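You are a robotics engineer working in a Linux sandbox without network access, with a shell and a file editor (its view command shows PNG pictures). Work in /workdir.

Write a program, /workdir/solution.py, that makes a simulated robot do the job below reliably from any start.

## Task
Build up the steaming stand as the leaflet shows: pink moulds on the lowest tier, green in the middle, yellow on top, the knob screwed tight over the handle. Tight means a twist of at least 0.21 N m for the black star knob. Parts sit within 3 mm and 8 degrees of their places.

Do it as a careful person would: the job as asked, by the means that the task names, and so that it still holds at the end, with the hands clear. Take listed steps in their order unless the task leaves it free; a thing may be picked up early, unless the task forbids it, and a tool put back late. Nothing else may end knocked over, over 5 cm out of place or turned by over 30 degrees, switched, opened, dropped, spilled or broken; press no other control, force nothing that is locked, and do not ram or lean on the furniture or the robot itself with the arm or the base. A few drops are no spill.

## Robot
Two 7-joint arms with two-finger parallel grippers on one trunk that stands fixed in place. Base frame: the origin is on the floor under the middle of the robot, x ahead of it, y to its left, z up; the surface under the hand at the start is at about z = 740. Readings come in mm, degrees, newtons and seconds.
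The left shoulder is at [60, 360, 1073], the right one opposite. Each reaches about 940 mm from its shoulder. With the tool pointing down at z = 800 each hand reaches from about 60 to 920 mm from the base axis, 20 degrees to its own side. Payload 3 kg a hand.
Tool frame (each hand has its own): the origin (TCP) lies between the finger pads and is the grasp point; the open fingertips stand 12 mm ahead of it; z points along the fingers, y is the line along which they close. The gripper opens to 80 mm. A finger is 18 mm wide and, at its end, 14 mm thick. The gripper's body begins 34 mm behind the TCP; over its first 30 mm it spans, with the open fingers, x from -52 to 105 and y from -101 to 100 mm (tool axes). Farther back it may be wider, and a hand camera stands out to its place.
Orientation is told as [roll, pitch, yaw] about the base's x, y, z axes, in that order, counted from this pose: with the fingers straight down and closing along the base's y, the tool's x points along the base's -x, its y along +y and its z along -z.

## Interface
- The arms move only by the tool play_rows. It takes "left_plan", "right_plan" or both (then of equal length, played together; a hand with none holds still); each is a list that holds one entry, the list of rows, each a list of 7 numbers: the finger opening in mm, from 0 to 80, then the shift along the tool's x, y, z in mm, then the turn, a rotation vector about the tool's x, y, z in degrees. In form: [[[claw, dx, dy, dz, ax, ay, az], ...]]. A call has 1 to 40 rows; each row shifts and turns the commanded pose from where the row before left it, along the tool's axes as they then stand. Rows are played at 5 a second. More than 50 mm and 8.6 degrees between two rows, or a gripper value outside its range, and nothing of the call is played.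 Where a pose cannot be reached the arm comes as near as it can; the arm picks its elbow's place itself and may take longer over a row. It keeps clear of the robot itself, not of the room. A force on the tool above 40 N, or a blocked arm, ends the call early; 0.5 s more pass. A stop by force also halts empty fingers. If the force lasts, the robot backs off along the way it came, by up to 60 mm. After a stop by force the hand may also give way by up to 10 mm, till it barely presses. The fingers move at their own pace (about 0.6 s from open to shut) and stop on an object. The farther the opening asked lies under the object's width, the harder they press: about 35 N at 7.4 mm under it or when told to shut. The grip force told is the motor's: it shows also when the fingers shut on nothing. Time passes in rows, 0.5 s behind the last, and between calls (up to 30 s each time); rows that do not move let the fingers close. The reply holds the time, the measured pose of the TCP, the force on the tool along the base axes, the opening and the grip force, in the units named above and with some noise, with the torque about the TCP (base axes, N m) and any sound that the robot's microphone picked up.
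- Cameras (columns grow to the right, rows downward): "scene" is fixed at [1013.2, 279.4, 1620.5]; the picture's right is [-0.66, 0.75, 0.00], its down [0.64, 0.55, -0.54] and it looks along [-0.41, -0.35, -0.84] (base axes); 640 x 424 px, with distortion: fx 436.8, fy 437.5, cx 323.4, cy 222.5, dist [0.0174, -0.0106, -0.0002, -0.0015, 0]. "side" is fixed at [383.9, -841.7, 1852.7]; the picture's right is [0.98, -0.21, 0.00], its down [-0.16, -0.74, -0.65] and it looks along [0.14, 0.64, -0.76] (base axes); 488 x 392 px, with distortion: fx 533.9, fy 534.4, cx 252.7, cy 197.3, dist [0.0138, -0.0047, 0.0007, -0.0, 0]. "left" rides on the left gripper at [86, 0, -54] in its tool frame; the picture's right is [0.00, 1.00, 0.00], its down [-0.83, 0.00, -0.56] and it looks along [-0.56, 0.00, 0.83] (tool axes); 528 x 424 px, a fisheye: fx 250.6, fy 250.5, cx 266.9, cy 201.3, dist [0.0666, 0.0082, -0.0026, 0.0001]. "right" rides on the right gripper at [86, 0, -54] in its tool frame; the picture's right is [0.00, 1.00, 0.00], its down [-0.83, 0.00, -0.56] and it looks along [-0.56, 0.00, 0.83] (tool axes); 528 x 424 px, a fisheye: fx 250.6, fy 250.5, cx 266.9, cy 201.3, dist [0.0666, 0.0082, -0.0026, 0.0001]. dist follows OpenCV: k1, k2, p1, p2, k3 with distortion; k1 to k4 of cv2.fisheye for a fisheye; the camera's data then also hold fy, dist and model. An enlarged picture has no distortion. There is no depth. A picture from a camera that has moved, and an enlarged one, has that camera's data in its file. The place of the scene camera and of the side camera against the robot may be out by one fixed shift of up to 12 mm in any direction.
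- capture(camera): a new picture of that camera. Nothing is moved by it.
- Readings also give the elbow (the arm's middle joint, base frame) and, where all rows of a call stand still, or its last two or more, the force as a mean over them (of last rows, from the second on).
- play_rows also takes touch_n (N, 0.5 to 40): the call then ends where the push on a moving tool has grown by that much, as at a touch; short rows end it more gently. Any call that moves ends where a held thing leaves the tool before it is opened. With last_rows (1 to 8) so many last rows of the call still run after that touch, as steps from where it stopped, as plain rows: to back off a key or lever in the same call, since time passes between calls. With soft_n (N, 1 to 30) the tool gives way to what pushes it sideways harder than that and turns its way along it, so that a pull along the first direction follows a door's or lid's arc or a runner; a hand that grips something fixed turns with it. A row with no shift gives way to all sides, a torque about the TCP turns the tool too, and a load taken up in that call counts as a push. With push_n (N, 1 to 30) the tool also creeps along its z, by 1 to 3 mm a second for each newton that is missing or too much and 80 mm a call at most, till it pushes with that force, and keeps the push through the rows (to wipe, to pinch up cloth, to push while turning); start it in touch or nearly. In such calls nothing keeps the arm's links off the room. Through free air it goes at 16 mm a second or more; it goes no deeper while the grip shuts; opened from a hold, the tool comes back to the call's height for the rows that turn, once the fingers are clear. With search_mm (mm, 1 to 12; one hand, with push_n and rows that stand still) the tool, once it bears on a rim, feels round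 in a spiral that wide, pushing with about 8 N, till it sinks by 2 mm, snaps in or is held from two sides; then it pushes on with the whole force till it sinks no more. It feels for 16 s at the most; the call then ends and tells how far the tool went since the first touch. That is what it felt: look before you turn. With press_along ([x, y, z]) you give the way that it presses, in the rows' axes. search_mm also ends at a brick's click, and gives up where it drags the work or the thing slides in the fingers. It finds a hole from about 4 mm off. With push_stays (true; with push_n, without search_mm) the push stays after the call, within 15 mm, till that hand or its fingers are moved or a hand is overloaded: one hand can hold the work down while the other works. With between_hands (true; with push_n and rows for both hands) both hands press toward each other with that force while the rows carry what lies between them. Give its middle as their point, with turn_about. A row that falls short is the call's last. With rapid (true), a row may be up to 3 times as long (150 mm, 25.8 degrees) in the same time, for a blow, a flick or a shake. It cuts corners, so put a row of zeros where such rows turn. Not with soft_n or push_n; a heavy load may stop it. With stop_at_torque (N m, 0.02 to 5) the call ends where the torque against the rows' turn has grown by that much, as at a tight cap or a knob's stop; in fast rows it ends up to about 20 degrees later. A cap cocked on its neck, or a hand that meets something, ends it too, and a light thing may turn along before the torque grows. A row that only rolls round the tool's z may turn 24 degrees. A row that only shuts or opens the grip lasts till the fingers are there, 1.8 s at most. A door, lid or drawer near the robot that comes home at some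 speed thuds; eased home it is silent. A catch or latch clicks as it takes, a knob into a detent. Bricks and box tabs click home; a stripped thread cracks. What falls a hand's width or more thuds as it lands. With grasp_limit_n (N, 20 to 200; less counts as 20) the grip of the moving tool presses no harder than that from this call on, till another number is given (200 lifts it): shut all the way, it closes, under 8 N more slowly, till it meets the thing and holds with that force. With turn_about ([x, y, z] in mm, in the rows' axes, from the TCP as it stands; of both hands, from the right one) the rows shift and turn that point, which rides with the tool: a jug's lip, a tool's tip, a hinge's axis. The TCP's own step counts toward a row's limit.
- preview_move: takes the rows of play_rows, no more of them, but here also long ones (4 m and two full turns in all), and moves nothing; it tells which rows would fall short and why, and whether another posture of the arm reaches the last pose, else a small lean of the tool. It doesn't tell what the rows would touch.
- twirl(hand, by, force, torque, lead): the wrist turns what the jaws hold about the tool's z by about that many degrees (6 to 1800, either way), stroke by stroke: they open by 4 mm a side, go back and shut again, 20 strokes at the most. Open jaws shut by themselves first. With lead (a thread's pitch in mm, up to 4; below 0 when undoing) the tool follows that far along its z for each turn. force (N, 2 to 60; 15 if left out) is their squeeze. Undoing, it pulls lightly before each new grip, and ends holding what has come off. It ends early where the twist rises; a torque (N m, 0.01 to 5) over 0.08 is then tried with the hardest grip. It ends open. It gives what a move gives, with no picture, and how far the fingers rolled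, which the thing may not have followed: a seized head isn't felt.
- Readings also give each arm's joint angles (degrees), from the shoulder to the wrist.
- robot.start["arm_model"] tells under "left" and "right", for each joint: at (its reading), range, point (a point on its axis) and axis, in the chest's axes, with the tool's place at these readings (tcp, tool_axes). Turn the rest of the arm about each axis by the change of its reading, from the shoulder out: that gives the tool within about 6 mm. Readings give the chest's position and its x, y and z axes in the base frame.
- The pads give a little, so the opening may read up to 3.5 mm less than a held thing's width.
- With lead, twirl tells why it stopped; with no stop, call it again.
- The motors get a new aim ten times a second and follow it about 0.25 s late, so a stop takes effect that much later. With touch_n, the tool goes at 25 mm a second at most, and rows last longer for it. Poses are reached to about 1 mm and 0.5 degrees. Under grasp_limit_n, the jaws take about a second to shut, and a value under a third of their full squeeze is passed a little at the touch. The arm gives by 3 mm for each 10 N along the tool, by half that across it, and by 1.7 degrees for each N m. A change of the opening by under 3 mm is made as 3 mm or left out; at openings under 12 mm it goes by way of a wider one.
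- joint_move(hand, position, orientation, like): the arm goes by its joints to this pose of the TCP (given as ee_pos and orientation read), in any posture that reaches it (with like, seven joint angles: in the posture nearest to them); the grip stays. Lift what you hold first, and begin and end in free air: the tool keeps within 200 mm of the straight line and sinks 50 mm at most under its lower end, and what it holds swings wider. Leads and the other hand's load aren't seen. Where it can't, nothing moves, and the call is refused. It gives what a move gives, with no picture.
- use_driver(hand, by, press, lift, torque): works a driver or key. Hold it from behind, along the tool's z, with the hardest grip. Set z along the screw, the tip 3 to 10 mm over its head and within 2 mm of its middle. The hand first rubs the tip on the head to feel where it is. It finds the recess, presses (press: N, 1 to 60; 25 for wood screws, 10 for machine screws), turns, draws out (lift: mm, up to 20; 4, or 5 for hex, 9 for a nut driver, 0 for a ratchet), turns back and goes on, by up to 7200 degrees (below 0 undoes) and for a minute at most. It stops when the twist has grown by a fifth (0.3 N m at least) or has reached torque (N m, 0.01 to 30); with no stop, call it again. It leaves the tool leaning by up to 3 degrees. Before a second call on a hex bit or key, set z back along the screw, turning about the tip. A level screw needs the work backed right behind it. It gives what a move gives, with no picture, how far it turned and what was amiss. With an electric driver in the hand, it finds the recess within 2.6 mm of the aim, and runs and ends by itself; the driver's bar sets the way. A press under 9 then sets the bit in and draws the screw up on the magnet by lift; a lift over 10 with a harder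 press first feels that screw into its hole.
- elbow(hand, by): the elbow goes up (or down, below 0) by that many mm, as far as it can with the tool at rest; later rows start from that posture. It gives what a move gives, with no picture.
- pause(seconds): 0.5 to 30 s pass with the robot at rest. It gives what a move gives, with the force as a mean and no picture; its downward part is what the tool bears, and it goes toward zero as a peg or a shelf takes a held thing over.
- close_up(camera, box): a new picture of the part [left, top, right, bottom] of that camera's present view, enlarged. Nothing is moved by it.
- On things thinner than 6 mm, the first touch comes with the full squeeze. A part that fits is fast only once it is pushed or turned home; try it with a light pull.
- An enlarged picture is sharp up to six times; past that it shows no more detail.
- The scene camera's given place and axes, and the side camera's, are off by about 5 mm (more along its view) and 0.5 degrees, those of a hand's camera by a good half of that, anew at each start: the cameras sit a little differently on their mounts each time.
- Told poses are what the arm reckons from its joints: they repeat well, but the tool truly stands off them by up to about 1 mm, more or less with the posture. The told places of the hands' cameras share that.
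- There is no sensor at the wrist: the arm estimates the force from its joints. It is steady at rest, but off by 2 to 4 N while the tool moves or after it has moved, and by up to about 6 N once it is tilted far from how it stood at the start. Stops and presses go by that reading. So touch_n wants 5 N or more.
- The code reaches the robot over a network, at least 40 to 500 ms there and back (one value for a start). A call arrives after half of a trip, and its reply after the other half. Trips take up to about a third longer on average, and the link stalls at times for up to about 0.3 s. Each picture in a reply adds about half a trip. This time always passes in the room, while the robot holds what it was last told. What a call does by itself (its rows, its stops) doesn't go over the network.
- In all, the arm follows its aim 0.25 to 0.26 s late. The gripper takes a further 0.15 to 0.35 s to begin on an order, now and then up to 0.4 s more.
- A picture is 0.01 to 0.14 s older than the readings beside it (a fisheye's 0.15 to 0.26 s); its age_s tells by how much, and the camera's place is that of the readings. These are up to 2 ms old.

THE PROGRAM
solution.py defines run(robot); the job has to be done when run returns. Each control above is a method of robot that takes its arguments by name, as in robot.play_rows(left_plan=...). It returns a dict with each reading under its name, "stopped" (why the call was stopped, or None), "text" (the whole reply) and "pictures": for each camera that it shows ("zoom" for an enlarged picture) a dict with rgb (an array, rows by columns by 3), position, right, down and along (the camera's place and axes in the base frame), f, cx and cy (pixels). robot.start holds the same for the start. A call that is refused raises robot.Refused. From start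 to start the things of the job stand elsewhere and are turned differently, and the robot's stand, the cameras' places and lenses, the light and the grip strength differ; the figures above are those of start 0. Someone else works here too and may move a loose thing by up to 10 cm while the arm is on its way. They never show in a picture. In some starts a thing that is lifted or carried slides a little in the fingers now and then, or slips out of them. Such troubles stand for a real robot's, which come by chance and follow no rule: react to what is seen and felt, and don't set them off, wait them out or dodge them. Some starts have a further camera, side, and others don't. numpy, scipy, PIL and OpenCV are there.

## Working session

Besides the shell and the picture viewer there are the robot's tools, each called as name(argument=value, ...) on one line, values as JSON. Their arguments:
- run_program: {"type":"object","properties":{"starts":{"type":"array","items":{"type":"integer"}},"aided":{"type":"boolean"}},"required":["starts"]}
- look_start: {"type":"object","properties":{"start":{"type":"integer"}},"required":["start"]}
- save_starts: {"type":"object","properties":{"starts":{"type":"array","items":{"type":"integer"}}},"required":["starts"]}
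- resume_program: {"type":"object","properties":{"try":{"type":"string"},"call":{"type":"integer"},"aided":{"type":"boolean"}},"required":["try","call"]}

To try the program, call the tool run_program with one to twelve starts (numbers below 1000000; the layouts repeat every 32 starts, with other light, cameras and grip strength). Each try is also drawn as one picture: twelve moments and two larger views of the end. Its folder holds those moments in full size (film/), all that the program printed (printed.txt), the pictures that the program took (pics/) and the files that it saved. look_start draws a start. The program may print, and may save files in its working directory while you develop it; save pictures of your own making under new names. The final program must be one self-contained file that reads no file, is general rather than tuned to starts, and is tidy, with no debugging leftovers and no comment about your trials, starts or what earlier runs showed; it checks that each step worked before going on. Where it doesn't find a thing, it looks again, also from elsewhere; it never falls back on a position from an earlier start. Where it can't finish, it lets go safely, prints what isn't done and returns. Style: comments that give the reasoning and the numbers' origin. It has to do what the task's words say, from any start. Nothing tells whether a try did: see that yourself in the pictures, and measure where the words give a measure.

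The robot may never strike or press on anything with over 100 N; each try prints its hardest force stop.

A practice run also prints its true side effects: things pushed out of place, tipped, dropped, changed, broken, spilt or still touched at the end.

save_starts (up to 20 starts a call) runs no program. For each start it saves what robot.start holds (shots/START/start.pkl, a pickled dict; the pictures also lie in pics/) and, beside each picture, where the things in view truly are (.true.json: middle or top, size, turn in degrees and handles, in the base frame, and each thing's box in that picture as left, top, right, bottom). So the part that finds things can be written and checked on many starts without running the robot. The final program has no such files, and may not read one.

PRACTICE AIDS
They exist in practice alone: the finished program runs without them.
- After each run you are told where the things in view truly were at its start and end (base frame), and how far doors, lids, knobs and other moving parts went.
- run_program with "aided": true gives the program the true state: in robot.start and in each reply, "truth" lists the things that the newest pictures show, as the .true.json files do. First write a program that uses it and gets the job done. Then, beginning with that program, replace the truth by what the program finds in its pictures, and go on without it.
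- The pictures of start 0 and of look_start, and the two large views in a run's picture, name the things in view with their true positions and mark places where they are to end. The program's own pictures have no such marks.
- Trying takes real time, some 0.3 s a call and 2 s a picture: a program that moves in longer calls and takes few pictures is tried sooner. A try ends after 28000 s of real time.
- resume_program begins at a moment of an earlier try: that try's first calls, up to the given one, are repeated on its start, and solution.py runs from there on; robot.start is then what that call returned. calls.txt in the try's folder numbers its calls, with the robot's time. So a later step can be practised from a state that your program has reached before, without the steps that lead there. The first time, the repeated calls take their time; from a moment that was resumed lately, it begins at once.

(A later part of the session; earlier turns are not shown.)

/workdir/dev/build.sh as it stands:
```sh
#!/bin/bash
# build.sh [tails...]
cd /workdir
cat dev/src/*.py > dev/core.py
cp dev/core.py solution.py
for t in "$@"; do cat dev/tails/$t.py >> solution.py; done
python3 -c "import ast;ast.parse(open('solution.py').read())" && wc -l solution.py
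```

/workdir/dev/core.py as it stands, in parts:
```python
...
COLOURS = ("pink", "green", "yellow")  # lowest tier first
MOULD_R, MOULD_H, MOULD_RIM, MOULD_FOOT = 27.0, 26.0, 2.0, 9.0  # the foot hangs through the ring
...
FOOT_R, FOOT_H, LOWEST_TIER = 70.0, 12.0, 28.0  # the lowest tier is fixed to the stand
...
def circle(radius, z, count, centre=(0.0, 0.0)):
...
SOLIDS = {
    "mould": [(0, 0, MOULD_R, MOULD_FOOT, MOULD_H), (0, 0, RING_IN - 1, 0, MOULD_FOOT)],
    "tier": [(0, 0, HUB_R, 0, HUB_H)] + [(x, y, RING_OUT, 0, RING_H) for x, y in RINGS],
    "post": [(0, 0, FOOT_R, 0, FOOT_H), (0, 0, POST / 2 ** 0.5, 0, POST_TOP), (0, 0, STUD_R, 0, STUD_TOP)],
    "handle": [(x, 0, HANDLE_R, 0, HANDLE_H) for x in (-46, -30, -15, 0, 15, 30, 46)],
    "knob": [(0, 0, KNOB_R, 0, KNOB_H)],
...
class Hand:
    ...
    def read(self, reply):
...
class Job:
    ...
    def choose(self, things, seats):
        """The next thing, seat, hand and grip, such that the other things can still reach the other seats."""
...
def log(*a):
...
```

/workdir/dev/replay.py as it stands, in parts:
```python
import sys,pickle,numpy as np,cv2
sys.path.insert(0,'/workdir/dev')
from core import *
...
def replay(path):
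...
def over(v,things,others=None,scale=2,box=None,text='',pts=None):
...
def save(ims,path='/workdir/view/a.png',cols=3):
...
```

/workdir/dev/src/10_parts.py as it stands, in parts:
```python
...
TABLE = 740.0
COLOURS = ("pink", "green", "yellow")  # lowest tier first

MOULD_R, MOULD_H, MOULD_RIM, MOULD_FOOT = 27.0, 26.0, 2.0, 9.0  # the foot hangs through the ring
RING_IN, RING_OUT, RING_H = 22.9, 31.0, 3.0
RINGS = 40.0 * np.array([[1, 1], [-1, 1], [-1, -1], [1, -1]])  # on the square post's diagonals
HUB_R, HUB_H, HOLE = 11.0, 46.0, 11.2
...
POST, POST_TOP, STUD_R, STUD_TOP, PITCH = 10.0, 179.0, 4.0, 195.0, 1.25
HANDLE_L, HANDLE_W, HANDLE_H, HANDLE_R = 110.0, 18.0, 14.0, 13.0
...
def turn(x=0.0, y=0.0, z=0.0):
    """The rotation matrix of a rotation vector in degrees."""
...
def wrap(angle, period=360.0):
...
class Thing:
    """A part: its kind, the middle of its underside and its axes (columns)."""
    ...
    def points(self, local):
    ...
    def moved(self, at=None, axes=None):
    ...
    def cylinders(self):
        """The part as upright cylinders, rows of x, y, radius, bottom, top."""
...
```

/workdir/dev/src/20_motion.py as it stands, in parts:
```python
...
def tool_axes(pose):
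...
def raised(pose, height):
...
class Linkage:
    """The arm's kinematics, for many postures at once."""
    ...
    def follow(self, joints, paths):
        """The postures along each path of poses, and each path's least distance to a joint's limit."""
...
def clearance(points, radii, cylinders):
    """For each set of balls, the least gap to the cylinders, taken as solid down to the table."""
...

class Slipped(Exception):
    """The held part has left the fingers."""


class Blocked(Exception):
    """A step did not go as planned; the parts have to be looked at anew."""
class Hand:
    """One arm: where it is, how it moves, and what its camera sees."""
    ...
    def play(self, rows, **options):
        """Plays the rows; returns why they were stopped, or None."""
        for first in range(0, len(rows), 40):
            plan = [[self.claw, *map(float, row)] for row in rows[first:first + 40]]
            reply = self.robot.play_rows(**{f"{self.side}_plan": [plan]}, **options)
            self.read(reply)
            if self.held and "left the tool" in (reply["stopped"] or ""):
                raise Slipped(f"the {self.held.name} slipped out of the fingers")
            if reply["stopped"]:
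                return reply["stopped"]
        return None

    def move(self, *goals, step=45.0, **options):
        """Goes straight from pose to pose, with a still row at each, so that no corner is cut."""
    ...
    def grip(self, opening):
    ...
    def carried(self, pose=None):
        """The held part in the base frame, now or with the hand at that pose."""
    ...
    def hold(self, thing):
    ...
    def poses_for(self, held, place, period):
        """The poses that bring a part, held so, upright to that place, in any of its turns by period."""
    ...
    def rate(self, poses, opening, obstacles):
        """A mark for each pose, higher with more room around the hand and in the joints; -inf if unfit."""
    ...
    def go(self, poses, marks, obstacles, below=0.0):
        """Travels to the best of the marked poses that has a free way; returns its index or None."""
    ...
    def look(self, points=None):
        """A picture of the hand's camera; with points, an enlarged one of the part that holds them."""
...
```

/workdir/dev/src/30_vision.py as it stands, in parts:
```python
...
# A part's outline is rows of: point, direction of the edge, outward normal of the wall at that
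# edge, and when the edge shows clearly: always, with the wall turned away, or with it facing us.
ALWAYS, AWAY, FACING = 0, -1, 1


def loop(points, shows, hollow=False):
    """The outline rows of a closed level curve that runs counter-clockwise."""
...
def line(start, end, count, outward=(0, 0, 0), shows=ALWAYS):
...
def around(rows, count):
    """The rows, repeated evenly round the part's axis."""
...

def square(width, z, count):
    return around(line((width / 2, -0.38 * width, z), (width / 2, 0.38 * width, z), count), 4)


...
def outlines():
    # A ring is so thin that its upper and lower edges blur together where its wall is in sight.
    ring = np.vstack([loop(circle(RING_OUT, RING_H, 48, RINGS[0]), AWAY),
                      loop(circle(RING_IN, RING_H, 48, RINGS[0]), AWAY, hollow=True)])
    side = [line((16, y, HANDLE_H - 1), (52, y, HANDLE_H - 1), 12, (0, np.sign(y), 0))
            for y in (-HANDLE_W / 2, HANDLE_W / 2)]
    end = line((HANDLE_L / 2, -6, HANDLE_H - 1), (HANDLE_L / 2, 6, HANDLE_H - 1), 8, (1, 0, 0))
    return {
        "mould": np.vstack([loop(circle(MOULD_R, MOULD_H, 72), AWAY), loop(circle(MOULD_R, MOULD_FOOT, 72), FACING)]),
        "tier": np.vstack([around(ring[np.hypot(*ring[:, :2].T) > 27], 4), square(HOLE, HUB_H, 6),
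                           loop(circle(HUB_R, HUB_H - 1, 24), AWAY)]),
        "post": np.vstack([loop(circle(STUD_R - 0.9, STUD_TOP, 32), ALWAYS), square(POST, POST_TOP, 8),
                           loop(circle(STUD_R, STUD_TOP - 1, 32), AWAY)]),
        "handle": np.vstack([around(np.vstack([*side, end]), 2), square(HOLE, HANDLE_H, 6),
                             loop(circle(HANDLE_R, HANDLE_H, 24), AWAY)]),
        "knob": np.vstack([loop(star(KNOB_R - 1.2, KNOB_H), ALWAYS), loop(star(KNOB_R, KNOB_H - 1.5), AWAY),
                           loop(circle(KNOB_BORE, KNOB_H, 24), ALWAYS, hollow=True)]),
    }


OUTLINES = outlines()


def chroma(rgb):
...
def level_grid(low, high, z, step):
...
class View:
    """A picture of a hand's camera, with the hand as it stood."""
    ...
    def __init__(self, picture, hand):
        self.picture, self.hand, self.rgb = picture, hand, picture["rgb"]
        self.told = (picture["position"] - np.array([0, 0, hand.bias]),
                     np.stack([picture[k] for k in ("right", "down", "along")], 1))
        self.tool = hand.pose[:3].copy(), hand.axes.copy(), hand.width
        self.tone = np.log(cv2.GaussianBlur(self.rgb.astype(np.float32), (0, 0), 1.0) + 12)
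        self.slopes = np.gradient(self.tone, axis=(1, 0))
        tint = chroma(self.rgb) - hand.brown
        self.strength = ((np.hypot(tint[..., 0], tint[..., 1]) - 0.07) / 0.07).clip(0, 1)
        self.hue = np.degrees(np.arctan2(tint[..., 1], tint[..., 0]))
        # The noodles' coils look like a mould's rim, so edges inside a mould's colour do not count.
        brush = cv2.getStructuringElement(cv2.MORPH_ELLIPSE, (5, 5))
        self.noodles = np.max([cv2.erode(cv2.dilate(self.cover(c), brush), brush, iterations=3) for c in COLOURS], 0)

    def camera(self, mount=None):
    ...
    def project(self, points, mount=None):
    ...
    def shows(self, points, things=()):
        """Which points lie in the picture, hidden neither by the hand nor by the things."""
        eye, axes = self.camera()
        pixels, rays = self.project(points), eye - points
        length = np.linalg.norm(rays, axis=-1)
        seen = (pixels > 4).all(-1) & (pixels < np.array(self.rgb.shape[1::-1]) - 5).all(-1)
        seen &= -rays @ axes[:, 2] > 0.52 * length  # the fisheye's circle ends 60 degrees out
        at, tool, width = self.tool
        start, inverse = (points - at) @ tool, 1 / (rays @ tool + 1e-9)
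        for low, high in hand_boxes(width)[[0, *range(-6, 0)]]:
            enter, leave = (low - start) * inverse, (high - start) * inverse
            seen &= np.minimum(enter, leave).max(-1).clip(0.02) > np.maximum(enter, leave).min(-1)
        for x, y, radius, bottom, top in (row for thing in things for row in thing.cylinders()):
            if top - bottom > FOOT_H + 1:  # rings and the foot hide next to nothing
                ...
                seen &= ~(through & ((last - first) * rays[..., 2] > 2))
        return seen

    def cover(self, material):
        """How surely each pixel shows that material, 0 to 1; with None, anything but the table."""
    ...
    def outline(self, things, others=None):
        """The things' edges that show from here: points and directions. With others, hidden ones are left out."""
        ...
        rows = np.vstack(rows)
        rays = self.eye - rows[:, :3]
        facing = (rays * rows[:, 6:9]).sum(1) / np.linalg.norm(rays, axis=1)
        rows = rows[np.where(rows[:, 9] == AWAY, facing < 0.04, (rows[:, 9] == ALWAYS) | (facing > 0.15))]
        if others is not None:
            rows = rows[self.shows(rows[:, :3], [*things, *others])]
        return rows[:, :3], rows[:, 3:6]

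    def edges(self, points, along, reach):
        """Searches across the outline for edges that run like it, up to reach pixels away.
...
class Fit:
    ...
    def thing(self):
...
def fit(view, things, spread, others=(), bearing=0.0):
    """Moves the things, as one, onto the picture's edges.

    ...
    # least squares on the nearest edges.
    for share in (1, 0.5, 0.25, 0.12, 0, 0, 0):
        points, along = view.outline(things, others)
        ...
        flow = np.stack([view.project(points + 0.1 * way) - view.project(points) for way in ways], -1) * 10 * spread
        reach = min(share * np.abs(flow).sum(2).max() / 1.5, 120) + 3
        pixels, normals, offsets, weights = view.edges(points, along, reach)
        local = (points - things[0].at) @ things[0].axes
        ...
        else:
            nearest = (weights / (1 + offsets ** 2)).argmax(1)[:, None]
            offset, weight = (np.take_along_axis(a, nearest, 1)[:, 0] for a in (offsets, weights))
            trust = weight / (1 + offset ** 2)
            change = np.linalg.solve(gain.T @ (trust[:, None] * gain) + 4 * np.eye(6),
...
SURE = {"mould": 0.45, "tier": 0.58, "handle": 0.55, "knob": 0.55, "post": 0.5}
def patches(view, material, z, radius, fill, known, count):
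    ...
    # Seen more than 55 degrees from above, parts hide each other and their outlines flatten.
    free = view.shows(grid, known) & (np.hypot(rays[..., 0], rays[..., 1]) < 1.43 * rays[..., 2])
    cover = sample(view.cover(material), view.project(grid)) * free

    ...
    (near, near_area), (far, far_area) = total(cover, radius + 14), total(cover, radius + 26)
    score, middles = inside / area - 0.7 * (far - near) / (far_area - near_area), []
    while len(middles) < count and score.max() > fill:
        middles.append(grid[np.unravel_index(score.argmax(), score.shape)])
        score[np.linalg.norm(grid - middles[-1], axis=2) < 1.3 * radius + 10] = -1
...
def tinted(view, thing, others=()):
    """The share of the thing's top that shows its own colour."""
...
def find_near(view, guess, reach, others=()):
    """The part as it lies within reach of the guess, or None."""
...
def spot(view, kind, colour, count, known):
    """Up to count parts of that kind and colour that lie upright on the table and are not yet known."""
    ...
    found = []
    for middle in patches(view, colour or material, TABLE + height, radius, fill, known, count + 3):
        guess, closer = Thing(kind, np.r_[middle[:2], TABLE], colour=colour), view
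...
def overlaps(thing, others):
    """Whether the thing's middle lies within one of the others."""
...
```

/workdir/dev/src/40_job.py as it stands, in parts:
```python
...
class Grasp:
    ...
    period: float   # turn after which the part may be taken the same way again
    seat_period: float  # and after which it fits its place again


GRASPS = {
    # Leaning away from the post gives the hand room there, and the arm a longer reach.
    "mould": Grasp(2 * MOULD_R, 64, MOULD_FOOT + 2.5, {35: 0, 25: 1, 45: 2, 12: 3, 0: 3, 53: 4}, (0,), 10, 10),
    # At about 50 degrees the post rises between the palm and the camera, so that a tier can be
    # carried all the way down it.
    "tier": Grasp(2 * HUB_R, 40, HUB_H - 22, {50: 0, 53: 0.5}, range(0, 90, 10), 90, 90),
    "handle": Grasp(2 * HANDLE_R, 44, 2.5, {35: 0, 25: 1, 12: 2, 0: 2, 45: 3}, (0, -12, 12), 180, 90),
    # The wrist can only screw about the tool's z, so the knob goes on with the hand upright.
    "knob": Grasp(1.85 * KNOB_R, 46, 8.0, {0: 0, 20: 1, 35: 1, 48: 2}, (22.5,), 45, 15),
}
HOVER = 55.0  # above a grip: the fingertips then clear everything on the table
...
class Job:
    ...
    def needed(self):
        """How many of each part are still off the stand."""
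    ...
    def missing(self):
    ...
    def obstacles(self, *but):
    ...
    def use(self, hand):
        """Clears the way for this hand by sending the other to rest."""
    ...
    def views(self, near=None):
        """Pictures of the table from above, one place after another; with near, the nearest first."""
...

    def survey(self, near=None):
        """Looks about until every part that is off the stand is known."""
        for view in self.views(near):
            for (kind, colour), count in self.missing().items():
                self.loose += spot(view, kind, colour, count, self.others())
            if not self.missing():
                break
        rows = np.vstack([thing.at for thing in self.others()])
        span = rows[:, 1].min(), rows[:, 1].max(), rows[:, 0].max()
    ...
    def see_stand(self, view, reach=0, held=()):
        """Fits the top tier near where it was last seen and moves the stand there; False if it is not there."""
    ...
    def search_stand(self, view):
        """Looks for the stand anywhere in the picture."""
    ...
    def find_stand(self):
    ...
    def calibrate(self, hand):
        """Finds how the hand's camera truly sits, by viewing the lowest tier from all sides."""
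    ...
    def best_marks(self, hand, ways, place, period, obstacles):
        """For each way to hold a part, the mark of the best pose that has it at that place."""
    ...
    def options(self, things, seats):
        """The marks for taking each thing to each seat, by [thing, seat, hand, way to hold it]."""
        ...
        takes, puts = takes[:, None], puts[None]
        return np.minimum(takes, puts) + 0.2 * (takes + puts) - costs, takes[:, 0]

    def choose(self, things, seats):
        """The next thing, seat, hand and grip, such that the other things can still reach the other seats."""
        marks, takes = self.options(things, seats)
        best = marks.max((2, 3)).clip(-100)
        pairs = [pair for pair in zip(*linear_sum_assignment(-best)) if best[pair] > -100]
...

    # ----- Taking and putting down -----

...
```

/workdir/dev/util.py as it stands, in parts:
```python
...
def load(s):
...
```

View /workdir/view/a.png

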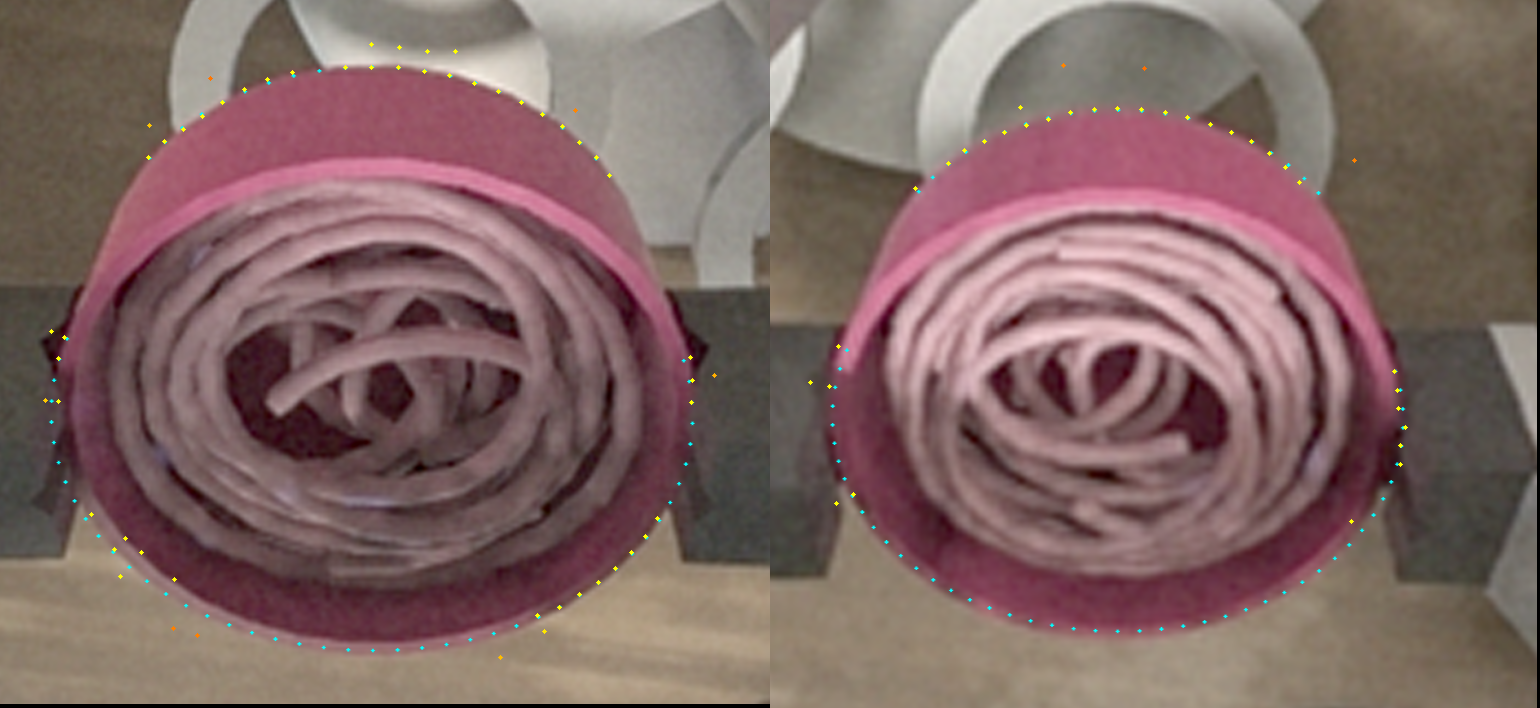

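```bash
cd /workdir; python3 - <<'EOF'
p='dev/src/30_vision.py';s=open(p).read()
a=s.index("        for x, y, radius, bottom, top in (row for thing in things")
b=s.index("        return seen\n")
s=s[:a]+'''        for thing in things:
            start, way = (points - thing.at) @ thing.axes, rays @ thing.axes + 1e-9
            # Rings and the stand's foot are so flat that they hide next to nothing.
            for x, y, radius, bottom, top in (row for row in SOLIDS[thing.kind] if row[4] - row[3] > FOOT_H + 1):
                first, last = np.sort([(z - start[..., 2]) / way[..., 2] for z in (bottom, top)], 0).clip(0, 1)
                off, level = start[..., :2] - (x, y), way[..., :2]
                nearest = (-(off * level).sum(-1) / (level ** 2).sum(-1)).clip(first, last)
                through = np.linalg.norm(off + nearest[..., None] * level, axis=-1) < radius - 0.3
                seen &= ~(through & ((last - first) * length > 2))
'''+s[b:]
open(p,'w').write(s)
EOF
dev/build.sh debug t1
cat > /tmp/a.py <<'EOF'
import sys;sys.path.insert(0,'/workdir/dev')
from replay import *
def boost(v,k,it):
    t=np.log(cv2.GaussianBlur(v.rgb.astype(np.float32),(0,0),1.0)+12)
    m=t.mean(2,keepdims=True)
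    v.tone=m+k*(t-m);v.slopes=np.gradient(v.tone,axis=(1,0))
    brush = cv2.getStructuringElement(cv2.MORPH_ELLIPSE, (5, 5))
    v.noodles = np.max([cv2.erode(cv2.dilate(v.cover(c), brush), brush, iterations=it) for c in COLOURS], 0)
for k in (1,2,3):
  for it in (3,4):
    out=[]
    for n in (103,106,107,108,109):
        v,t,s,o,b=replay(f'/workdir/runs/012_start1/fit{n:03d}.pkl');boost(v,k,it)
        if n in(103,108): s=(10,1,12,1,25,3)
        f=fit(v,t,s,o,b);out.append(f'{n}:{f.match:.2f} {f.thing.at-t[0].at} {f.thing.lean:.1f}')
    print(k,it,' | '.join(out))
EOF
python3 /tmp/a.py
```

```text
1157 solution.py
1 3 103:0.62 [ 1.09 -0.16  0.06] 4.2 | 106:0.70 [-1.01 -0.36 -0.47] 1.8 | 107:0.81 [-0.75  0.55 -0.  ] 0.0 | 108:0.77 [ 0.27 -0.68 -3.89] 2.3 | 109:0.76 [0.1  0.05 0.  ] 0.0
1 4 103:0.67 [ 0.5  -0.41 -0.67] 3.5 | 106:0.72 [-1.04 -0.34 -0.49] 1.9 | 107:0.81 [-0.75  0.55 -0.  ] 0.0 | 108:0.80 [ 0.74 -0.71 -4.34] 1.6 | 109:0.76 [0.1  0.05 0.  ] 0.0
2 3 103:0.64 [ 0.94 -0.04  0.04] 3.9 | 106:0.78 [-1.05 -0.34 -0.39] 1.9 | 107:0.84 [-0.82  0.54 -0.  ] 0.0 | 108:0.84 [ 0.36 -0.67 -3.91] 2.1 | 109:0.76 [0.08 0.06 0.  ] 0.0
2 4 103:0.68 [ 0.69 -0.35 -0.47] 3.8 | 106:0.80 [-1.06 -0.31 -0.42] 2.0 | 107:0.84 [-0.82  0.54 -0.  ] 0.0 | 108:0.87 [ 0.55 -0.65 -4.09] 1.8 | 109:0.76 [0.08 0.06 0.  ] 0.0
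3 3 103:0.55 [ 0.84 -0.18 -0.13] 3.9 | 106:0.80 [-1.06 -0.39 -0.27] 1.8 | 107:1.00 [-0.88  0.54 -0.  ] 0.0 | 108:0.83 [ 0.4  -0.65 -3.92] 1.9 | 109:0.78 [0.07 0.07 0.  ] 0.0
3 4 103:0.71 [-1.15 -1.16 -2.23] 1.3 | 106:0.81 [-1.03 -0.38 -0.28] 1.8 | 107:1.00 [-0.88  0.54 -0.  ] 0.0 | 108:0.86 [ 0.58 -0.63 -4.1 ] 1.6 | 109:0.78 [0.07 0.07 0.  ] 0.0
```

```bash
cd /workdir; python3 - <<'EOF'
p='dev/src/30_vision.py';s=open(p).read()
s=s.replace('''# edge, and when the edge shows clearly: always, with the wall turned away, or with it facing us.
ALWAYS, AWAY, FACING = 0, -1, 1
''','''# edge, and when the edge shows clearly: always, with the wall turned away, with it facing us, or
# with the line of sight grazing it.
ALWAYS, AWAY, FACING, GRAZING = range(4)
''')
s=s.replace('''def square(width, z, count):''','''def wall(radius, bottom, top, count):
    """The sides of an upright cylinder."""
    return around(line((radius, 0, bottom + 1), (radius, 0, top - 1), count, (1, 0, 0), GRAZING), 60)


def square(width, z, count):''')
s=s.replace('''        "mould": np.vstack([loop(circle(MOULD_R, MOULD_H, 72), AWAY), loop(circle(MOULD_R, MOULD_FOOT, 72), FACING)]),
''','''        "mould": np.vstack([loop(circle(MOULD_R, MOULD_H, 72), AWAY), loop(circle(MOULD_R, MOULD_FOOT, 72), FACING),
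                            wall(MOULD_R, MOULD_FOOT, MOULD_H, 7)]),
''')
s=s.replace('''        facing = (rays * rows[:, 6:9]).sum(1) / np.linalg.norm(rays, axis=1)
        rows = rows[np.where(rows[:, 9] == AWAY, facing < 0.04, (rows[:, 9] == ALWAYS) | (facing > 0.15))]
''','''        facing = (rays * rows[:, 6:9]).sum(1) / np.linalg.norm(rays, axis=1)
        grazing = abs(facing) < 0.053 * np.linalg.norm(np.cross(rays, rows[:, 3:6]), axis=1) / np.linalg.norm(rays, axis=1)
        rows = rows[np.choose(rows[:, 9].astype(int), [True, facing < 0.04, facing > 0.1, grazing])]
''')
s=s.replace('''        self.tone = np.log(cv2.GaussianBlur(self.rgb.astype(np.float32), (0, 0), 1.0) + 12)
''','''        tone = np.log(cv2.GaussianBlur(self.rgb.astype(np.float32), (0, 0), 1.0) + 12)
        # Parts differ from their background more surely in colour than in brightness.
        self.tone = tone + BOOST * (tone - tone.mean(2, keepdims=True))
''')
s=s.replace('''        self.noodles = np.max([cv2.erode(cv2.dilate(self.cover(c), brush), brush, iterations=3) for c in COLOURS], 0)
''','''        self.noodles = np.max([cv2.erode(cv2.dilate(self.cover(c), brush), brush, iterations=4) for c in COLOURS], 0)
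''')
s=s.replace("OUTLINES = outlines()\n","OUTLINES = outlines()\nBOOST = 1.5\n")
s=s.replace('''    for share in (1, 0.5, 0.25, 0.12, 0, 0, 0):''','''    for share, scale in ((1, 0), (0.5, 0), (0.25, 0), (0, 3), (0, 2), (0, 1.4), (0, 1), (0, 1)):''')
s=s.replace("/ 1.5, 120) + 3\n","/ 1.5, 120) + 2 * scale + 2\n")
s=s.replace("(weights / (1 + offsets ** 2))","(weights / (1 + (offsets / scale) ** 2))").replace("trust = weight / (1 + offset ** 2)","trust = weight / (1 + (offset / scale) ** 2)")
open(p,'w').write(s)
EOF
dev/build.sh debug t1
cat > /tmp/a.py <<'EOF'
import sys;sys.path.insert(0,'/workdir/dev')
from replay import *
ims=[]
for k in (0,1,2):
  core.BOOST=k
  for sp in ((10,1,12,1,25,3),(4,1,8,1,3,3)):
    out=[]
    for n in (103,106,107,108,109,104,5):
        v,t,s,o,b=replay(f'/workdir/runs/012_start1/fit{n:03d}.pkl')
        if n in(103,108): s=sp
        f=fit(v,t,s,o,b);out.append(f'{n}:{f.match:.2f} {f.thing.at-t[0].at} {f.thing.lean:.1f}')
        if k==1 and n==103:
            S=4.4
            im=over(v,f.things,None,S)
            P,A=v.outline(f.things,())
            px,nr,off,w=v.edges(P,A,7)
            for i,j in zip(*np.nonzero(w)):
                u=(px[i]+nr[i]*off[i,j]+0.5)*S-0.5
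                cv2.circle(im,(int(u[0]),int(u[1])),2,(255,int(255*w[i,j]*1.3),0),-1)
            l,tt,r,bb=[int(x*S) for x in (75,290,250,450)];ims.append(im[tt:bb,l:r])
    print(k,' | '.join(out))
save(ims)
EOF
python3 /tmp/a.py
```

```text
1168 solution.py
0 103:0.70 [ 1.31 -0.17  0.11] 4.6 | 106:0.77 [-1.07 -0.32 -0.51] 2.1 | 107:0.91 [-0.86  0.54 -0.  ] 0.0 | 108:0.86 [-0.12 -0.93 -3.55] 2.8 | 109:0.76 [ 0.07  0.07 -0.  ] 0.0 | 104:0.90 [-1.75 -2.64  0.  ] 0.0 | 5:0.88 [ 0.22 -0.16  4.45] 0.3
0 103:0.72 [ 0.74 -0.26 -0.39] 3.5 | 106:0.77 [-1.07 -0.32 -0.51] 2.1 | 107:0.91 [-0.86  0.54 -0.  ] 0.0 | 108:0.86 [ 0.34 -0.85 -3.95] 1.7 | 109:0.76 [ 0.07  0.07 -0.  ] 0.0 | 104:0.90 [-1.75 -2.64  0.  ] 0.0 | 5:0.88 [ 0.22 -0.16  4.45] 0.3
1 103:0.76 [ 1.24 -0.15  0.07] 4.5 | 106:0.84 [-1.16 -0.36 -0.45] 2.3 | 107:1.00 [-0.9   0.54 -0.  ] 0.0 | 108:0.88 [-0.1  -0.92 -3.52] 2.7 | 109:0.76 [0.06 0.08 0.  ] 0.0 | 104:0.91 [-1.75 -2.64  0.  ] 0.0 | 5:0.89 [ 0.21 -0.16  4.5 ] 0.3
1 103:0.76 [ 0.79 -0.23 -0.34] 3.6 | 106:0.84 [-1.16 -0.36 -0.45] 2.3 | 107:1.00 [-0.9   0.54 -0.  ] 0.0 | 108:0.86 [ 0.37 -0.83 -3.94] 1.6 | 109:0.76 [0.06 0.08 0.  ] 0.0 | 104:0.91 [-1.75 -2.64  0.  ] 0.0 | 5:0.89 [ 0.21 -0.16  4.5 ] 0.3
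2 103:0.75 [ 1.08 -0.1  -0.05] 4.4 | 106:0.84 [-1.35 -0.33 -0.42] 2.9 | 107:1.00 [-0.9   0.54 -0.  ] 0.0 | 108:0.88 [-0.11 -0.9  -3.48] 2.5 | 109:0.78 [0.06 0.09 0.  ] 0.0 | 104:0.91 [-1.75 -2.65  0.  ] 0.0 | 5:0.88 [ 0.22 -0.16  4.56] 0.3
2 103:0.74 [ 0.61 -0.23 -0.5 ] 3.5 | 106:0.84 [-1.35 -0.33 -0.42] 2.9 | 107:1.00 [-0.9   0.54 -0.  ] 0.0 | 108:0.88 [ 0.28 -0.8  -3.83] 1.6 | 109:0.78 [0.06 0.09 0.  ] 0.0 | 104:0.91 [-1.75 -2.65  0.  ] 0.0 | 5:0.88 [ 0.22 -0.16  4.56] 0.3
```

View /workdir/view/a.png

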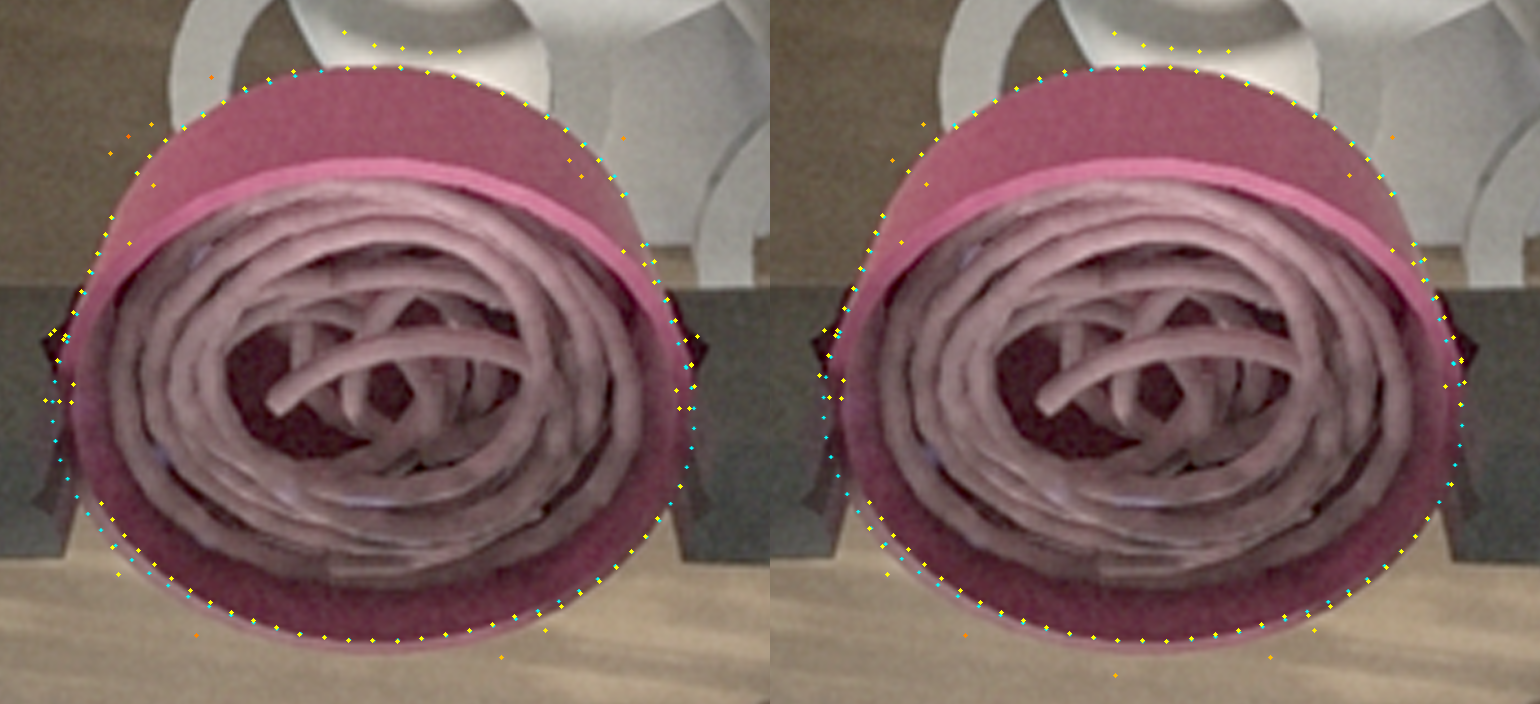

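```bash
cd /workdir; python3 - <<'EOF'
p='dev/src/30_vision.py';s=open(p).read()
s=s.replace("self.tone = tone + BOOST * (tone - tone.mean(2, keepdims=True))","self.tone = 2 * tone - tone.mean(2, keepdims=True)").replace("BOOST = 1.5\n","")
s=s.replace('''    free = view.shows(grid, known) & (np.hypot(rays[..., 0], rays[..., 1]) < 1.43 * rays[..., 2])
''','''    free = view.shows(grid, known) & (np.hypot(rays[..., 0], rays[..., 1]) < 1.43 * rays[..., 2])
''')
s=s.replace('''    score, middles = inside / area - 0.7 * (far - near) / (far_area - near_area), []
''','''    score, middles = inside / area - 0.7 * (far - near) / (far_area - near_area), []
    score[(grid[..., :2] < WORKSPACE[0]).any(2) | (grid[..., :2] > WORKSPACE[1]).any(2)] = -1
''')
s=s.replace("known, count + 3):","known, count + 5):")
open(p,'w').write(s)
p='dev/src/10_parts.py';s=open(p).read()
s=s.replace('''COLOURS = (''','''WORKSPACE = ((240, -620), (970, 620))  # the corners of the part of the table that the hands can work on
COLOURS = (''')
s=s.replace("MOULD_R, MOULD_H, MOULD_RIM, MOULD_FOOT = 27.0, 26.0, 2.0, 9.0","MOULD_R, MOULD_H, MOULD_FOOT = 27.0, 26.0, 9.0")
open(p,'w').write(s)

p='dev/src/40_job.py';s=open(p).read()
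a=s.index("    # ----- Taking and putting down -----")
s=s[:a]+'''    def free_places(self, thing):
        """Places on the table with room for the thing and the fingers, the roomiest near the middle first."""
        grid = level_grid((380, -300), (720, 300), TABLE, 20).reshape(-1, 3)
        size = np.abs(thing.cylinders()[:, :2] - thing.at[:2]).max() * 1.42 + thing.cylinders()[:, 2].max()
        room = clearance(grid[:, None], size, self.obstacles(thing))
        marks = np.where(room > 12, room.clip(None, 60) - 0.08 * np.linalg.norm(grid[:, :2] - (540, 0), axis=1), -np.inf)
        places = []
        while len(places) < 5 and np.isfinite(marks.max()):
            places.append(Thing(thing.kind, grid[marks.argmax()], colour=thing.colour))
            marks[np.linalg.norm(grid - places[-1].at, axis=1) < 70] = -np.inf
        return places

    def seats(self, kind, colour):
        """The places on the stand where the next part of that kind may go."""
        post, (tier, *moulds) = self.stand[0], self.top()
        if kind == "mould":
            rings = tier.points(np.c_[RINGS, np.full(4, RING_H - MOULD_FOOT)])
            return [seat for at in rings for seat in [Thing(kind, at, colour=colour)] if not overlaps(seat, moulds)]
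        height = tier.at[2] + HUB_H + HANDLE_H * (kind == "knob")
        return [Thing(kind, np.r_[post.at[:2], height], post.axes)]

    # ----- Taking and putting down -----

    def approach(self, hand, held, place, period, height, *but):
        """Travels to that height above the best pose that has the held part at that place."""
        poses = hand.poses_for(held, place, period)
        marks = hand.rate(poses, GRASPS[place.kind].opening, self.obstacles(*but))
        marks -= 0.01 * np.abs(poses[:, 3] - hand.pose[3])
        if hand.go(raised(poses, height), marks, self.obstacles(), height) is None:
            raise Blocked(f"the {hand.side} arm finds no way with the {place.name}")

    def pick(self, hand, thing, held):
        grasp = GRASPS[thing.kind]
        self.use(hand)
        hand.claw = 80.0
        self.approach(hand, held, thing, grasp.period, HOVER, thing)
        reach = np.abs(OUTLINES[thing.kind][:, :2]).max() + 14
        view = hand.look(np.vstack([circle(reach, z, 12, thing.at) for z in (thing.at[2], thing.at[2] + 26)]))
        found = find_near(view, thing, 12, self.others(thing))
        if not found:
            self.loose.remove(thing)
            raise Blocked(f"the {thing.name} is no longer where it was seen")
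        thing.at, thing.axes = found.at, found.axes
        pose = hand.nearest(hand.poses_for(held, thing, grasp.period))
        hand.claw = grasp.opening
        hand.move(raised(pose, HOVER - 15))
        if hand.move(pose, touch_n=TOUCH):
            raise Blocked(f"the fingers met something on their way down to the {thing.name}")
        hand.grip(0)
        self.loose.remove(thing)
        if not -4.5 < hand.width - grasp.width < 3:  # the pads give by up to 3.5 mm
            raise Blocked(f"the fingers shut to {hand.width:.0f} mm, not on the {thing.name}")
        hand.hold(thing)
        hand.held.at[1] = 0  # the fingers have centred it

    def see_held(self, hand, view=None):
        """Measures how the part sits in the fingers, in which it may have slid or swung."""
        part = hand.carried()
        view = view or hand.look(part.points(OUTLINES[part.kind][:, :3]))
        slid, swung = (fit(view, [part], spread, (), hand.pose[3]) for spread in ((4, 1, 8, 1, 1.5, 4), (10, 1, 14, 1, 25, 8)))
        found = swung if swung.match > slid.match + 0.12 else slid
        if found.match < SURE[part.kind]:
            raise Blocked(f"the {part.name} does not sit in the fingers as it should")
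        hand.hold(found.thing)

    def release(self, hand, height=HOVER):
        """Opens the fingers and lifts them clear; returns the part as it was let go."""
        part = hand.carried()
        hand.held = None
        hand.grip(GRASPS[part.kind].opening)
        hand.move(raised(hand.pose, height))
        return part

    def set_down(self, hand, places):
        """Puts the held part on the table, at the first of the places that the hand can reach."""
        for place in places:
            if np.isfinite(self.best_marks(hand, [(hand.held, 0)], place, 15, self.obstacles())[0]):
                self.approach(hand, hand.held, place, 15, HOVER)
                hand.move(raised(hand.nearest(hand.poses_for(hand.held, place, 15)), -1), touch_n=TOUCH)
                part = self.release(hand)
                self.loose.append(place.moved(axes=turn(z=part.yaw)))
                return
        raise Blocked(f"there is no room to put down the {hand.held.name}")

    # ----- Putting on -----

    def seat_mould(self, hand, seat):
        """Lowers the held mould into its ring, measuring both anew before each move."""
        tier = self.top()[0]
        ring = (seat.at - tier.at) @ tier.axes
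        self.approach(hand, hand.held, seat, 10, 45)
        for _ in range(5):
            view = hand.look(np.vstack([circle(80, tier.at[2], 12, tier.at), hand.carried().points(circle(36, MOULD_H, 12))]))
            self.see_held(hand, view)
            if not self.see_stand(view, held=[hand.carried()]):
                raise Blocked("the stand is no longer where it was seen")
            seat.at = tier.points(ring)
            off = hand.carried().at - seat.at
            log("mould off", off)
            if off[2] < 3 and np.hypot(*off[:2]) < 2.2:
                break
            pose = hand.nearest(hand.poses_for(hand.held, seat, 10))
            hand.move(raised(hand.pose, max(14 - off[2], 0)), raised(pose, 14))
            if not hand.move(raised(pose, 0.5), touch_n=TOUCH) or hand.pose[2] < pose[2] + 2:
                break
        else:
            raise Blocked(f"the {seat.name} does not go into its ring")
        self.release(hand)
        view = hand.look(circle(95, tier.at[2] + 10, 12, tier.at))
        self.see_stand(view, held=[seat])
        seat.at = tier.points(ring)
        found = fit(view, [seat], (4, 4, 4, 3, 3, 0), self.others())
        log("seated", found.match, found.thing.at - seat.at, found.thing.lean)
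        if found.match < SURE["mould"] or np.linalg.norm(found.thing.at - seat.at) > 2.8 or found.thing.lean > 7:
            raise Blocked(f"the {seat.name} does not sit in its ring")
        self.stand.append(seat.moved(np.r_[found.thing.at[:2], seat.at[2]]))

    def see_post(self, hand):
        post = self.stand[0]
        view = hand.look(np.vstack([circle(12, post.at[2] + z, 8, post.at) for z in (POST_TOP, STUD_TOP)]))
        found = fit(view, [post], (4, 4, 0, 0, 0, 4), self.others(post))
        if found.match < SURE["post"]:
            raise Blocked("the post is no longer where it was seen")
        self.follow(post, found.thing)

    def line_up(self, hand):
        """Brings the held part's hole just over the stud; returns the pose that has it in its place."""
        kind, post = hand.held.kind, self.stand[0]
        grasp, seat = GRASPS[kind], self.seats(kind, "")[0]
        above = TABLE + STUD_TOP + 12 - seat.at[2]
        poses = hand.poses_for(hand.held, seat, grasp.seat_period)
        marks = hand.rate(poses, grasp.opening, self.obstacles()) - 0.01 * np.abs(poses[:, 3] - hand.pose[3])
        # First the hand stands aside, so that its camera sees the stud through a ring or past the part.
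        aside = raised(poses, above)
        for pose in aside:
            eye = pose[:3] + tool_axes(pose) @ hand.eye
            windows = hand.carried(pose).points(grasp.windows)
            ray = windows[np.linalg.norm(windows - eye, axis=1).argmin()] - eye
            pose[:2] += post.at[:2] - (eye + ray * (TABLE + STUD_TOP - eye[2]) / ray[2])[:2]
        if hand.go(aside, marks, self.obstacles()) is None:
            raise Blocked(f"the {hand.side} arm finds no way to the post with the {kind}")
        self.see_held(hand)
        self.see_post(hand)
        pose = hand.nearest(hand.poses_for(hand.held, self.seats(kind, "")[0], grasp.seat_period))
        hand.move(raised(pose, above), raised(pose, above - 8))
        return pose

    def slide_on(self, hand):
        """Takes the held tier or handle down the square post."""
        pose = self.line_up(hand)
        for _ in range(4):
            hand.move(pose, touch_n=TOUCH)
            log("left", hand.pose[2] - pose[2])
            if hand.pose[2] < pose[2] + 5:  # the part may have slid this far down in the fingers
                break
            # It bears on the stud or on the post's shoulder: feel round for the hole.
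            hand.play(np.zeros((2, 6)), push_n=8, search_mm=2.5, press_along=list(-hand.axes[2]))
            pose[:2] = hand.pose[:2]
        else:
            raise Blocked(f"the {hand.held.name} does not go down the post")
        part = self.release(hand, TABLE + STUD_TOP + 30 - hand.pose[2])
        seat = self.seats(part.kind, "")[0]
        seat.axes = turn(z=part.yaw)
        view = hand.look(seat.points(OUTLINES[part.kind][:, :3]))
        found = fit(view, [seat], (4, 4, 4, 2, 2, 8), self.others())
        log("on", found.match, found.thing.at - seat.at, found.thing.lean, wrap(found.thing.yaw - self.stand[0].yaw, 90))
        if found.match < SURE[part.kind] or abs(found.thing.at[2] - seat.at[2]) > 2.8:
            raise Blocked(f"the {part.name} does not sit on the post")
        self.stand.append(seat.moved(np.r_[found.thing.at[:2], seat.at[2]], turn(z=found.thing.yaw)))

    def screw_on(self, hand):
        pose = self.line_up(hand)
        hand.move(pose, touch_n=TOUCH)
        log("left", hand.pose[2] - pose[2])
        raise Unfinished("knob")

    # ----- The whole job -----

    def next_part(self):
        """The kind and colour of the part that the leaflet puts on next."""
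        tiers = sum(thing.kind == "tier" for thing in self.stand)
        if len(self.top()) < 5:
            return "mould", COLOURS[tiers - 1]
        return "tier" if tiers < 3 else "handle" if self.needed()["handle", ""] else "knob", ""

    def fetch(self, kind, colour):
        """Takes a part of that kind in a grip that can put it on; returns the hand and the seat."""
        if (kind, colour) in self.missing():
            self.survey(self.stand[0].at)
        things = [thing for thing in self.loose if (thing.kind, thing.colour) == (kind, colour)]
        if not things:
            raise Blocked(f"no {colour} {kind} can be found".replace("  ", " "))
        plan = self.choose(things, self.seats(kind, colour))
        if not plan:
            raise Unfinished("relay")
        thing, seat, hand, held = plan
        self.pick(hand, thing, held)
        return hand, seat

    def advance(self):
        kind, colour = self.next_part()
        hand, seat = self.fetch(kind, colour)
        if kind == "mould":
            self.seat_mould(hand, seat)
        elif kind == "knob":
            self.screw_on(hand)
        else:
            self.slide_on(hand)

    def recover(self):
        """After a setback: frees the hands and looks at the stand and the table anew."""
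        for hand in self.hands:
            if hand.held is None and hand.claw < 80:
                hand.grip(min(hand.width + 20, 80))
            hand.move(raised(hand.pose, max(TABLE + STUD_TOP + 60 - hand.pose[2], 0)))
            if hand.held:
                self.set_down(hand, self.free_places(hand.carried()))
            hand.claw = 80.0
        self.find_stand()
        self.survey(self.stand[0].at)

    def prepare(self):
        if not any(self.search_stand(View(hand.lens, hand)) for hand in self.hands):
            self.find_stand()
        for hand in self.hands[::-1]:
            self.calibrate(hand)
        self.survey()

    def build(self):
        setbacks = 0
        while self.needed()["knob", ""]:
            try:
                if setbacks:
                    self.recover()
                self.advance()
                setbacks = 0
            except (Blocked, self.robot.Refused) as reason:
                print(f"Setback: {reason}.")
                setbacks += 1
                if setbacks > PATIENCE:
                    raise Unfinished(reason) from None


TOUCH = 7.0  # the force reading wanders by up to 4 N on the move
PATIENCE = 2


class Unfinished(Exception):
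    """The job cannot go on."""


def log(*a):
    pass


def run(robot):
    job = Job(robot)
    try:
        job.prepare()
        job.build()
    except Unfinished as reason:
        print("Not done", reason)
'''
s=s.replace('''    seat_period: float  # and after which it fits its place again
''','''    seat_period: float  # and after which it fits its place again
    windows: tuple = ()  # points on the held part through which the stud can be seen
''')
s=s.replace("range(0, 90, 10), 90, 90),","range(0, 90, 10), 90, 90, np.c_[RINGS, np.zeros(4)]),")
s=s.replace("(0, -12, 12), 180, 90),","(0, -12, 12), 180, 90,\n                    [(x, y, 0) for x in (-40, 40) for y in (-27, 27)]),")
s=s.replace("(22.5,), 45, 15),","(22.5,), 45, 15, circle(70, 0, 72)),")
s=s.replace('''        for view in self.views(near):
            for (kind, colour), count in self.missing().items():
                self.loose += spot(view, kind, colour, count, self.others())
            if not self.missing():
                break
''','''        for view in self.views(near):
            self.review(view)
            if not self.missing():
                break
''')
s=s.replace('''    def survey(self, near=None):''','''    def review(self, view):
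        """Brings up to date what is known of the loose parts in this picture."""
        for thing in list(self.loose):
            others, ray = self.others(thing), view.eye - thing.at
            if np.hypot(*ray[:2]) < ray[2] and view.shows(view.outline([thing])[0], others).mean() > 0.9:
                found = find_near(view, thing, 8, others)
                if found:
                    thing.at, thing.axes = found.at, found.axes
                elif tinted(view, thing, others) < 0.5:
                    self.loose.remove(thing)
        for (kind, colour), count in self.missing().items():
            self.loose += spot(view, kind, colour, count, self.others())

    def survey(self, near=None):''')
s=s.replace('''        marks, takes = self.options(things, seats)
''','''        marks = self.options(things, seats)
''').replace(" - costs, takes[:, 0]"," - costs")
open(p,'w').write(s)

p='dev/src/20_motion.py';s=open(p).read()
s=s.replace('''class Slipped(Exception):
    """The held part has left the fingers."""


''','')
s=s.replace('''                raise Slipped(f"the {self.held.name} slipped out of the fingers")
''','''                name, self.held = self.held.name, None
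                raise Blocked(f"the {name} slipped out of the fingers")
''')
open(p,'w').write(s)
EOF
cat > dev/tails/debug.py <<'EOF'


import time as _time, pickle as _pickle, os as _os
from PIL import Image as _Image
np.set_printoptions(suppress=True,precision=2,linewidth=170)
_LOG=open('log.txt','w');_N=[0];_C=[0];_T=[0.0];_QUIET=[0]
def log(*a):
    _print(*[round(float(x),2) if isinstance(x,(float,np.floating)) else x for x in a],file=_LOG,flush=True)
_print=print
def print(*a):
    _print(f'[{_T[0]:.0f}s c{_C[0]}]',*a);log('PRINT',*a)
def _tt(t): return (t.kind,t.at,t.axes,t.colour)
def _dump(name,view,things,spread,others,bearing):
    h=view.hand
    _pickle.dump((view.picture,view.tool,h.side,h.mount,h.bias,h.brown,[_tt(t) for t in things],spread,[_tt(t) for t in others],bearing),open(name,'wb'))
_fit=fit
def fit(view,things,spread,others=(),bearing=0.0):
    f=_fit(view,things,spread,others,bearing)
    raw=view.picture.get('model')=='fisheye'
    if raw and _QUIET[0]: return f
    _N[0]+=1;n=_N[0]
    log(f'fit {n}',view.hand.side,things[0].name,len(things),'m',float(f.match),'s',float(f.sight),'at',f.thing.at,'yaw',float(f.thing.yaw),'lean',float(f.thing.lean),'d',f.thing.at-things[0].at)
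    im=(255*(view.rgb/255.)**0.75).astype(np.uint8).copy()
    for u,w in view.project(view.outline(f.things,others)[0]):
        if abs(u)<3000 and abs(w)<3000: cv2.circle(im,(int(u*8),int(w*8)),8,(255,0,0),-1,cv2.LINE_AA,3)
    cv2.putText(im,f'{n} {things[0].name} {f.match:.2f} {f.sight:.2f}',(4,34),0,0.6,(0,255,255),1,cv2.LINE_AA)
    _Image.fromarray(im).save(f'fit{n:03d}.jpg',quality=85)
    _dump(f'fit{n:03d}.pkl',view,things,spread,others,bearing)
    return f
_review=Job.review
def _r(self,view):
    _N[0]+=1;n=_N[0];_dump(f'view{n:03d}.pkl',view,self.loose,None,self.stand,0)
    _QUIET[0]=1;t=_time.process_time();_review(self,view);_QUIET[0]=0
    log(f'view {n}',view.hand.side,view.eye,'missing',self.missing(),'cpu',_time.process_time()-t)
Job.review=_r
_play=Hand.play
def _p(self,rows,**o):
    r='?'
    try: r=_play(self,rows,**o);return r
    finally: log(f'  play c{_C[0]}',self.side,len(rows),{k:v for k,v in o.items() if k!='press_along'} or '','->',self.pose,'w',float(self.width),'F',self.force,(r or '')[:230].replace('the force on the tool changed by as much as was asked; the commanded pose now lies on','TOUCH@').split('@')[0])
Hand.play=_p
class _Robot:
    def __init__(s,r): s._r=r;s.start=r.start;s.Refused=r.Refused;s.last=None
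    def __getattr__(s,k):
        f=getattr(s._r,k)
        def g(**a):
            _C[0]+=1;r=f(**a);_T[0]=r.get('clock',_T[0]);s.last=r
            if k not in('play_rows','capture','close_up') or 'search_mm' in a or 'stop_at_torque' in a: log('   CALL',k,{x:y for x,y in a.items() if 'plan' not in x},'|',r['stopped'],'|',' '.join(l for l in r['text'].split('\n') if not l.startswith(('left_','right_','chest','clock')))[:500])
            snd=[l for l in r['text'].split('\n') if 'sound' in l.lower() or 'heard' in l.lower()]
            if snd: log('   SOUND',snd)
            return r
        return g
def _state(J):
    return dict(stand=[_tt(t) for t in J.stand],loose=[_tt(t) for t in J.loose],span=J.span,
                hands=[{k:(_tt(v) if isinstance(v,Thing) else v.__dict__ if k=='arm' else v) for k,v in h.__dict__.items() if k!='robot'} for h in J.hands])
def _restore(robot,path):
    S=_pickle.load(open(path,'rb'));J=Job.__new__(Job);J.robot=robot;J.span=S['span']
    J.stand=[Thing(*t) for t in S['stand']];J.loose=[Thing(*t) for t in S['loose']];J.hands=[]
    for d in S['hands']:
        h=Hand.__new__(Hand);h.__dict__.update(d);h.robot=robot
        h.arm=Linkage.__new__(Linkage);h.arm.__dict__.update(d['arm']);h.held=d['held'] and Thing(*d['held']);J.hands.append(h)
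    _C[0]=int(path.split('state')[-1].split('.')[0])
    return J
def _mark(name):
    f=getattr(Job,name)
    def g(self,*a,**k):
        _pickle.dump(_state(self),open(f'state{_C[0]}.pkl','wb'))
        log(f'== {name} c{_C[0]} t={_T[0]:.0f}',*[(x.name,x.at) if isinstance(x,Thing) else x.side if isinstance(x,Hand) else x for x in a[:2]])
        return f(self,*a,**k)
    setattr(Job,name,g)
for _n in ('advance','recover','pick','screw_on','slide_on'): _mark(_n)
_run=run
def run(robot):
    _run(_Robot(robot))
EOF
rm dev/tails/t1.py; dev/build.sh debug
```

```text
1345 solution.py
```

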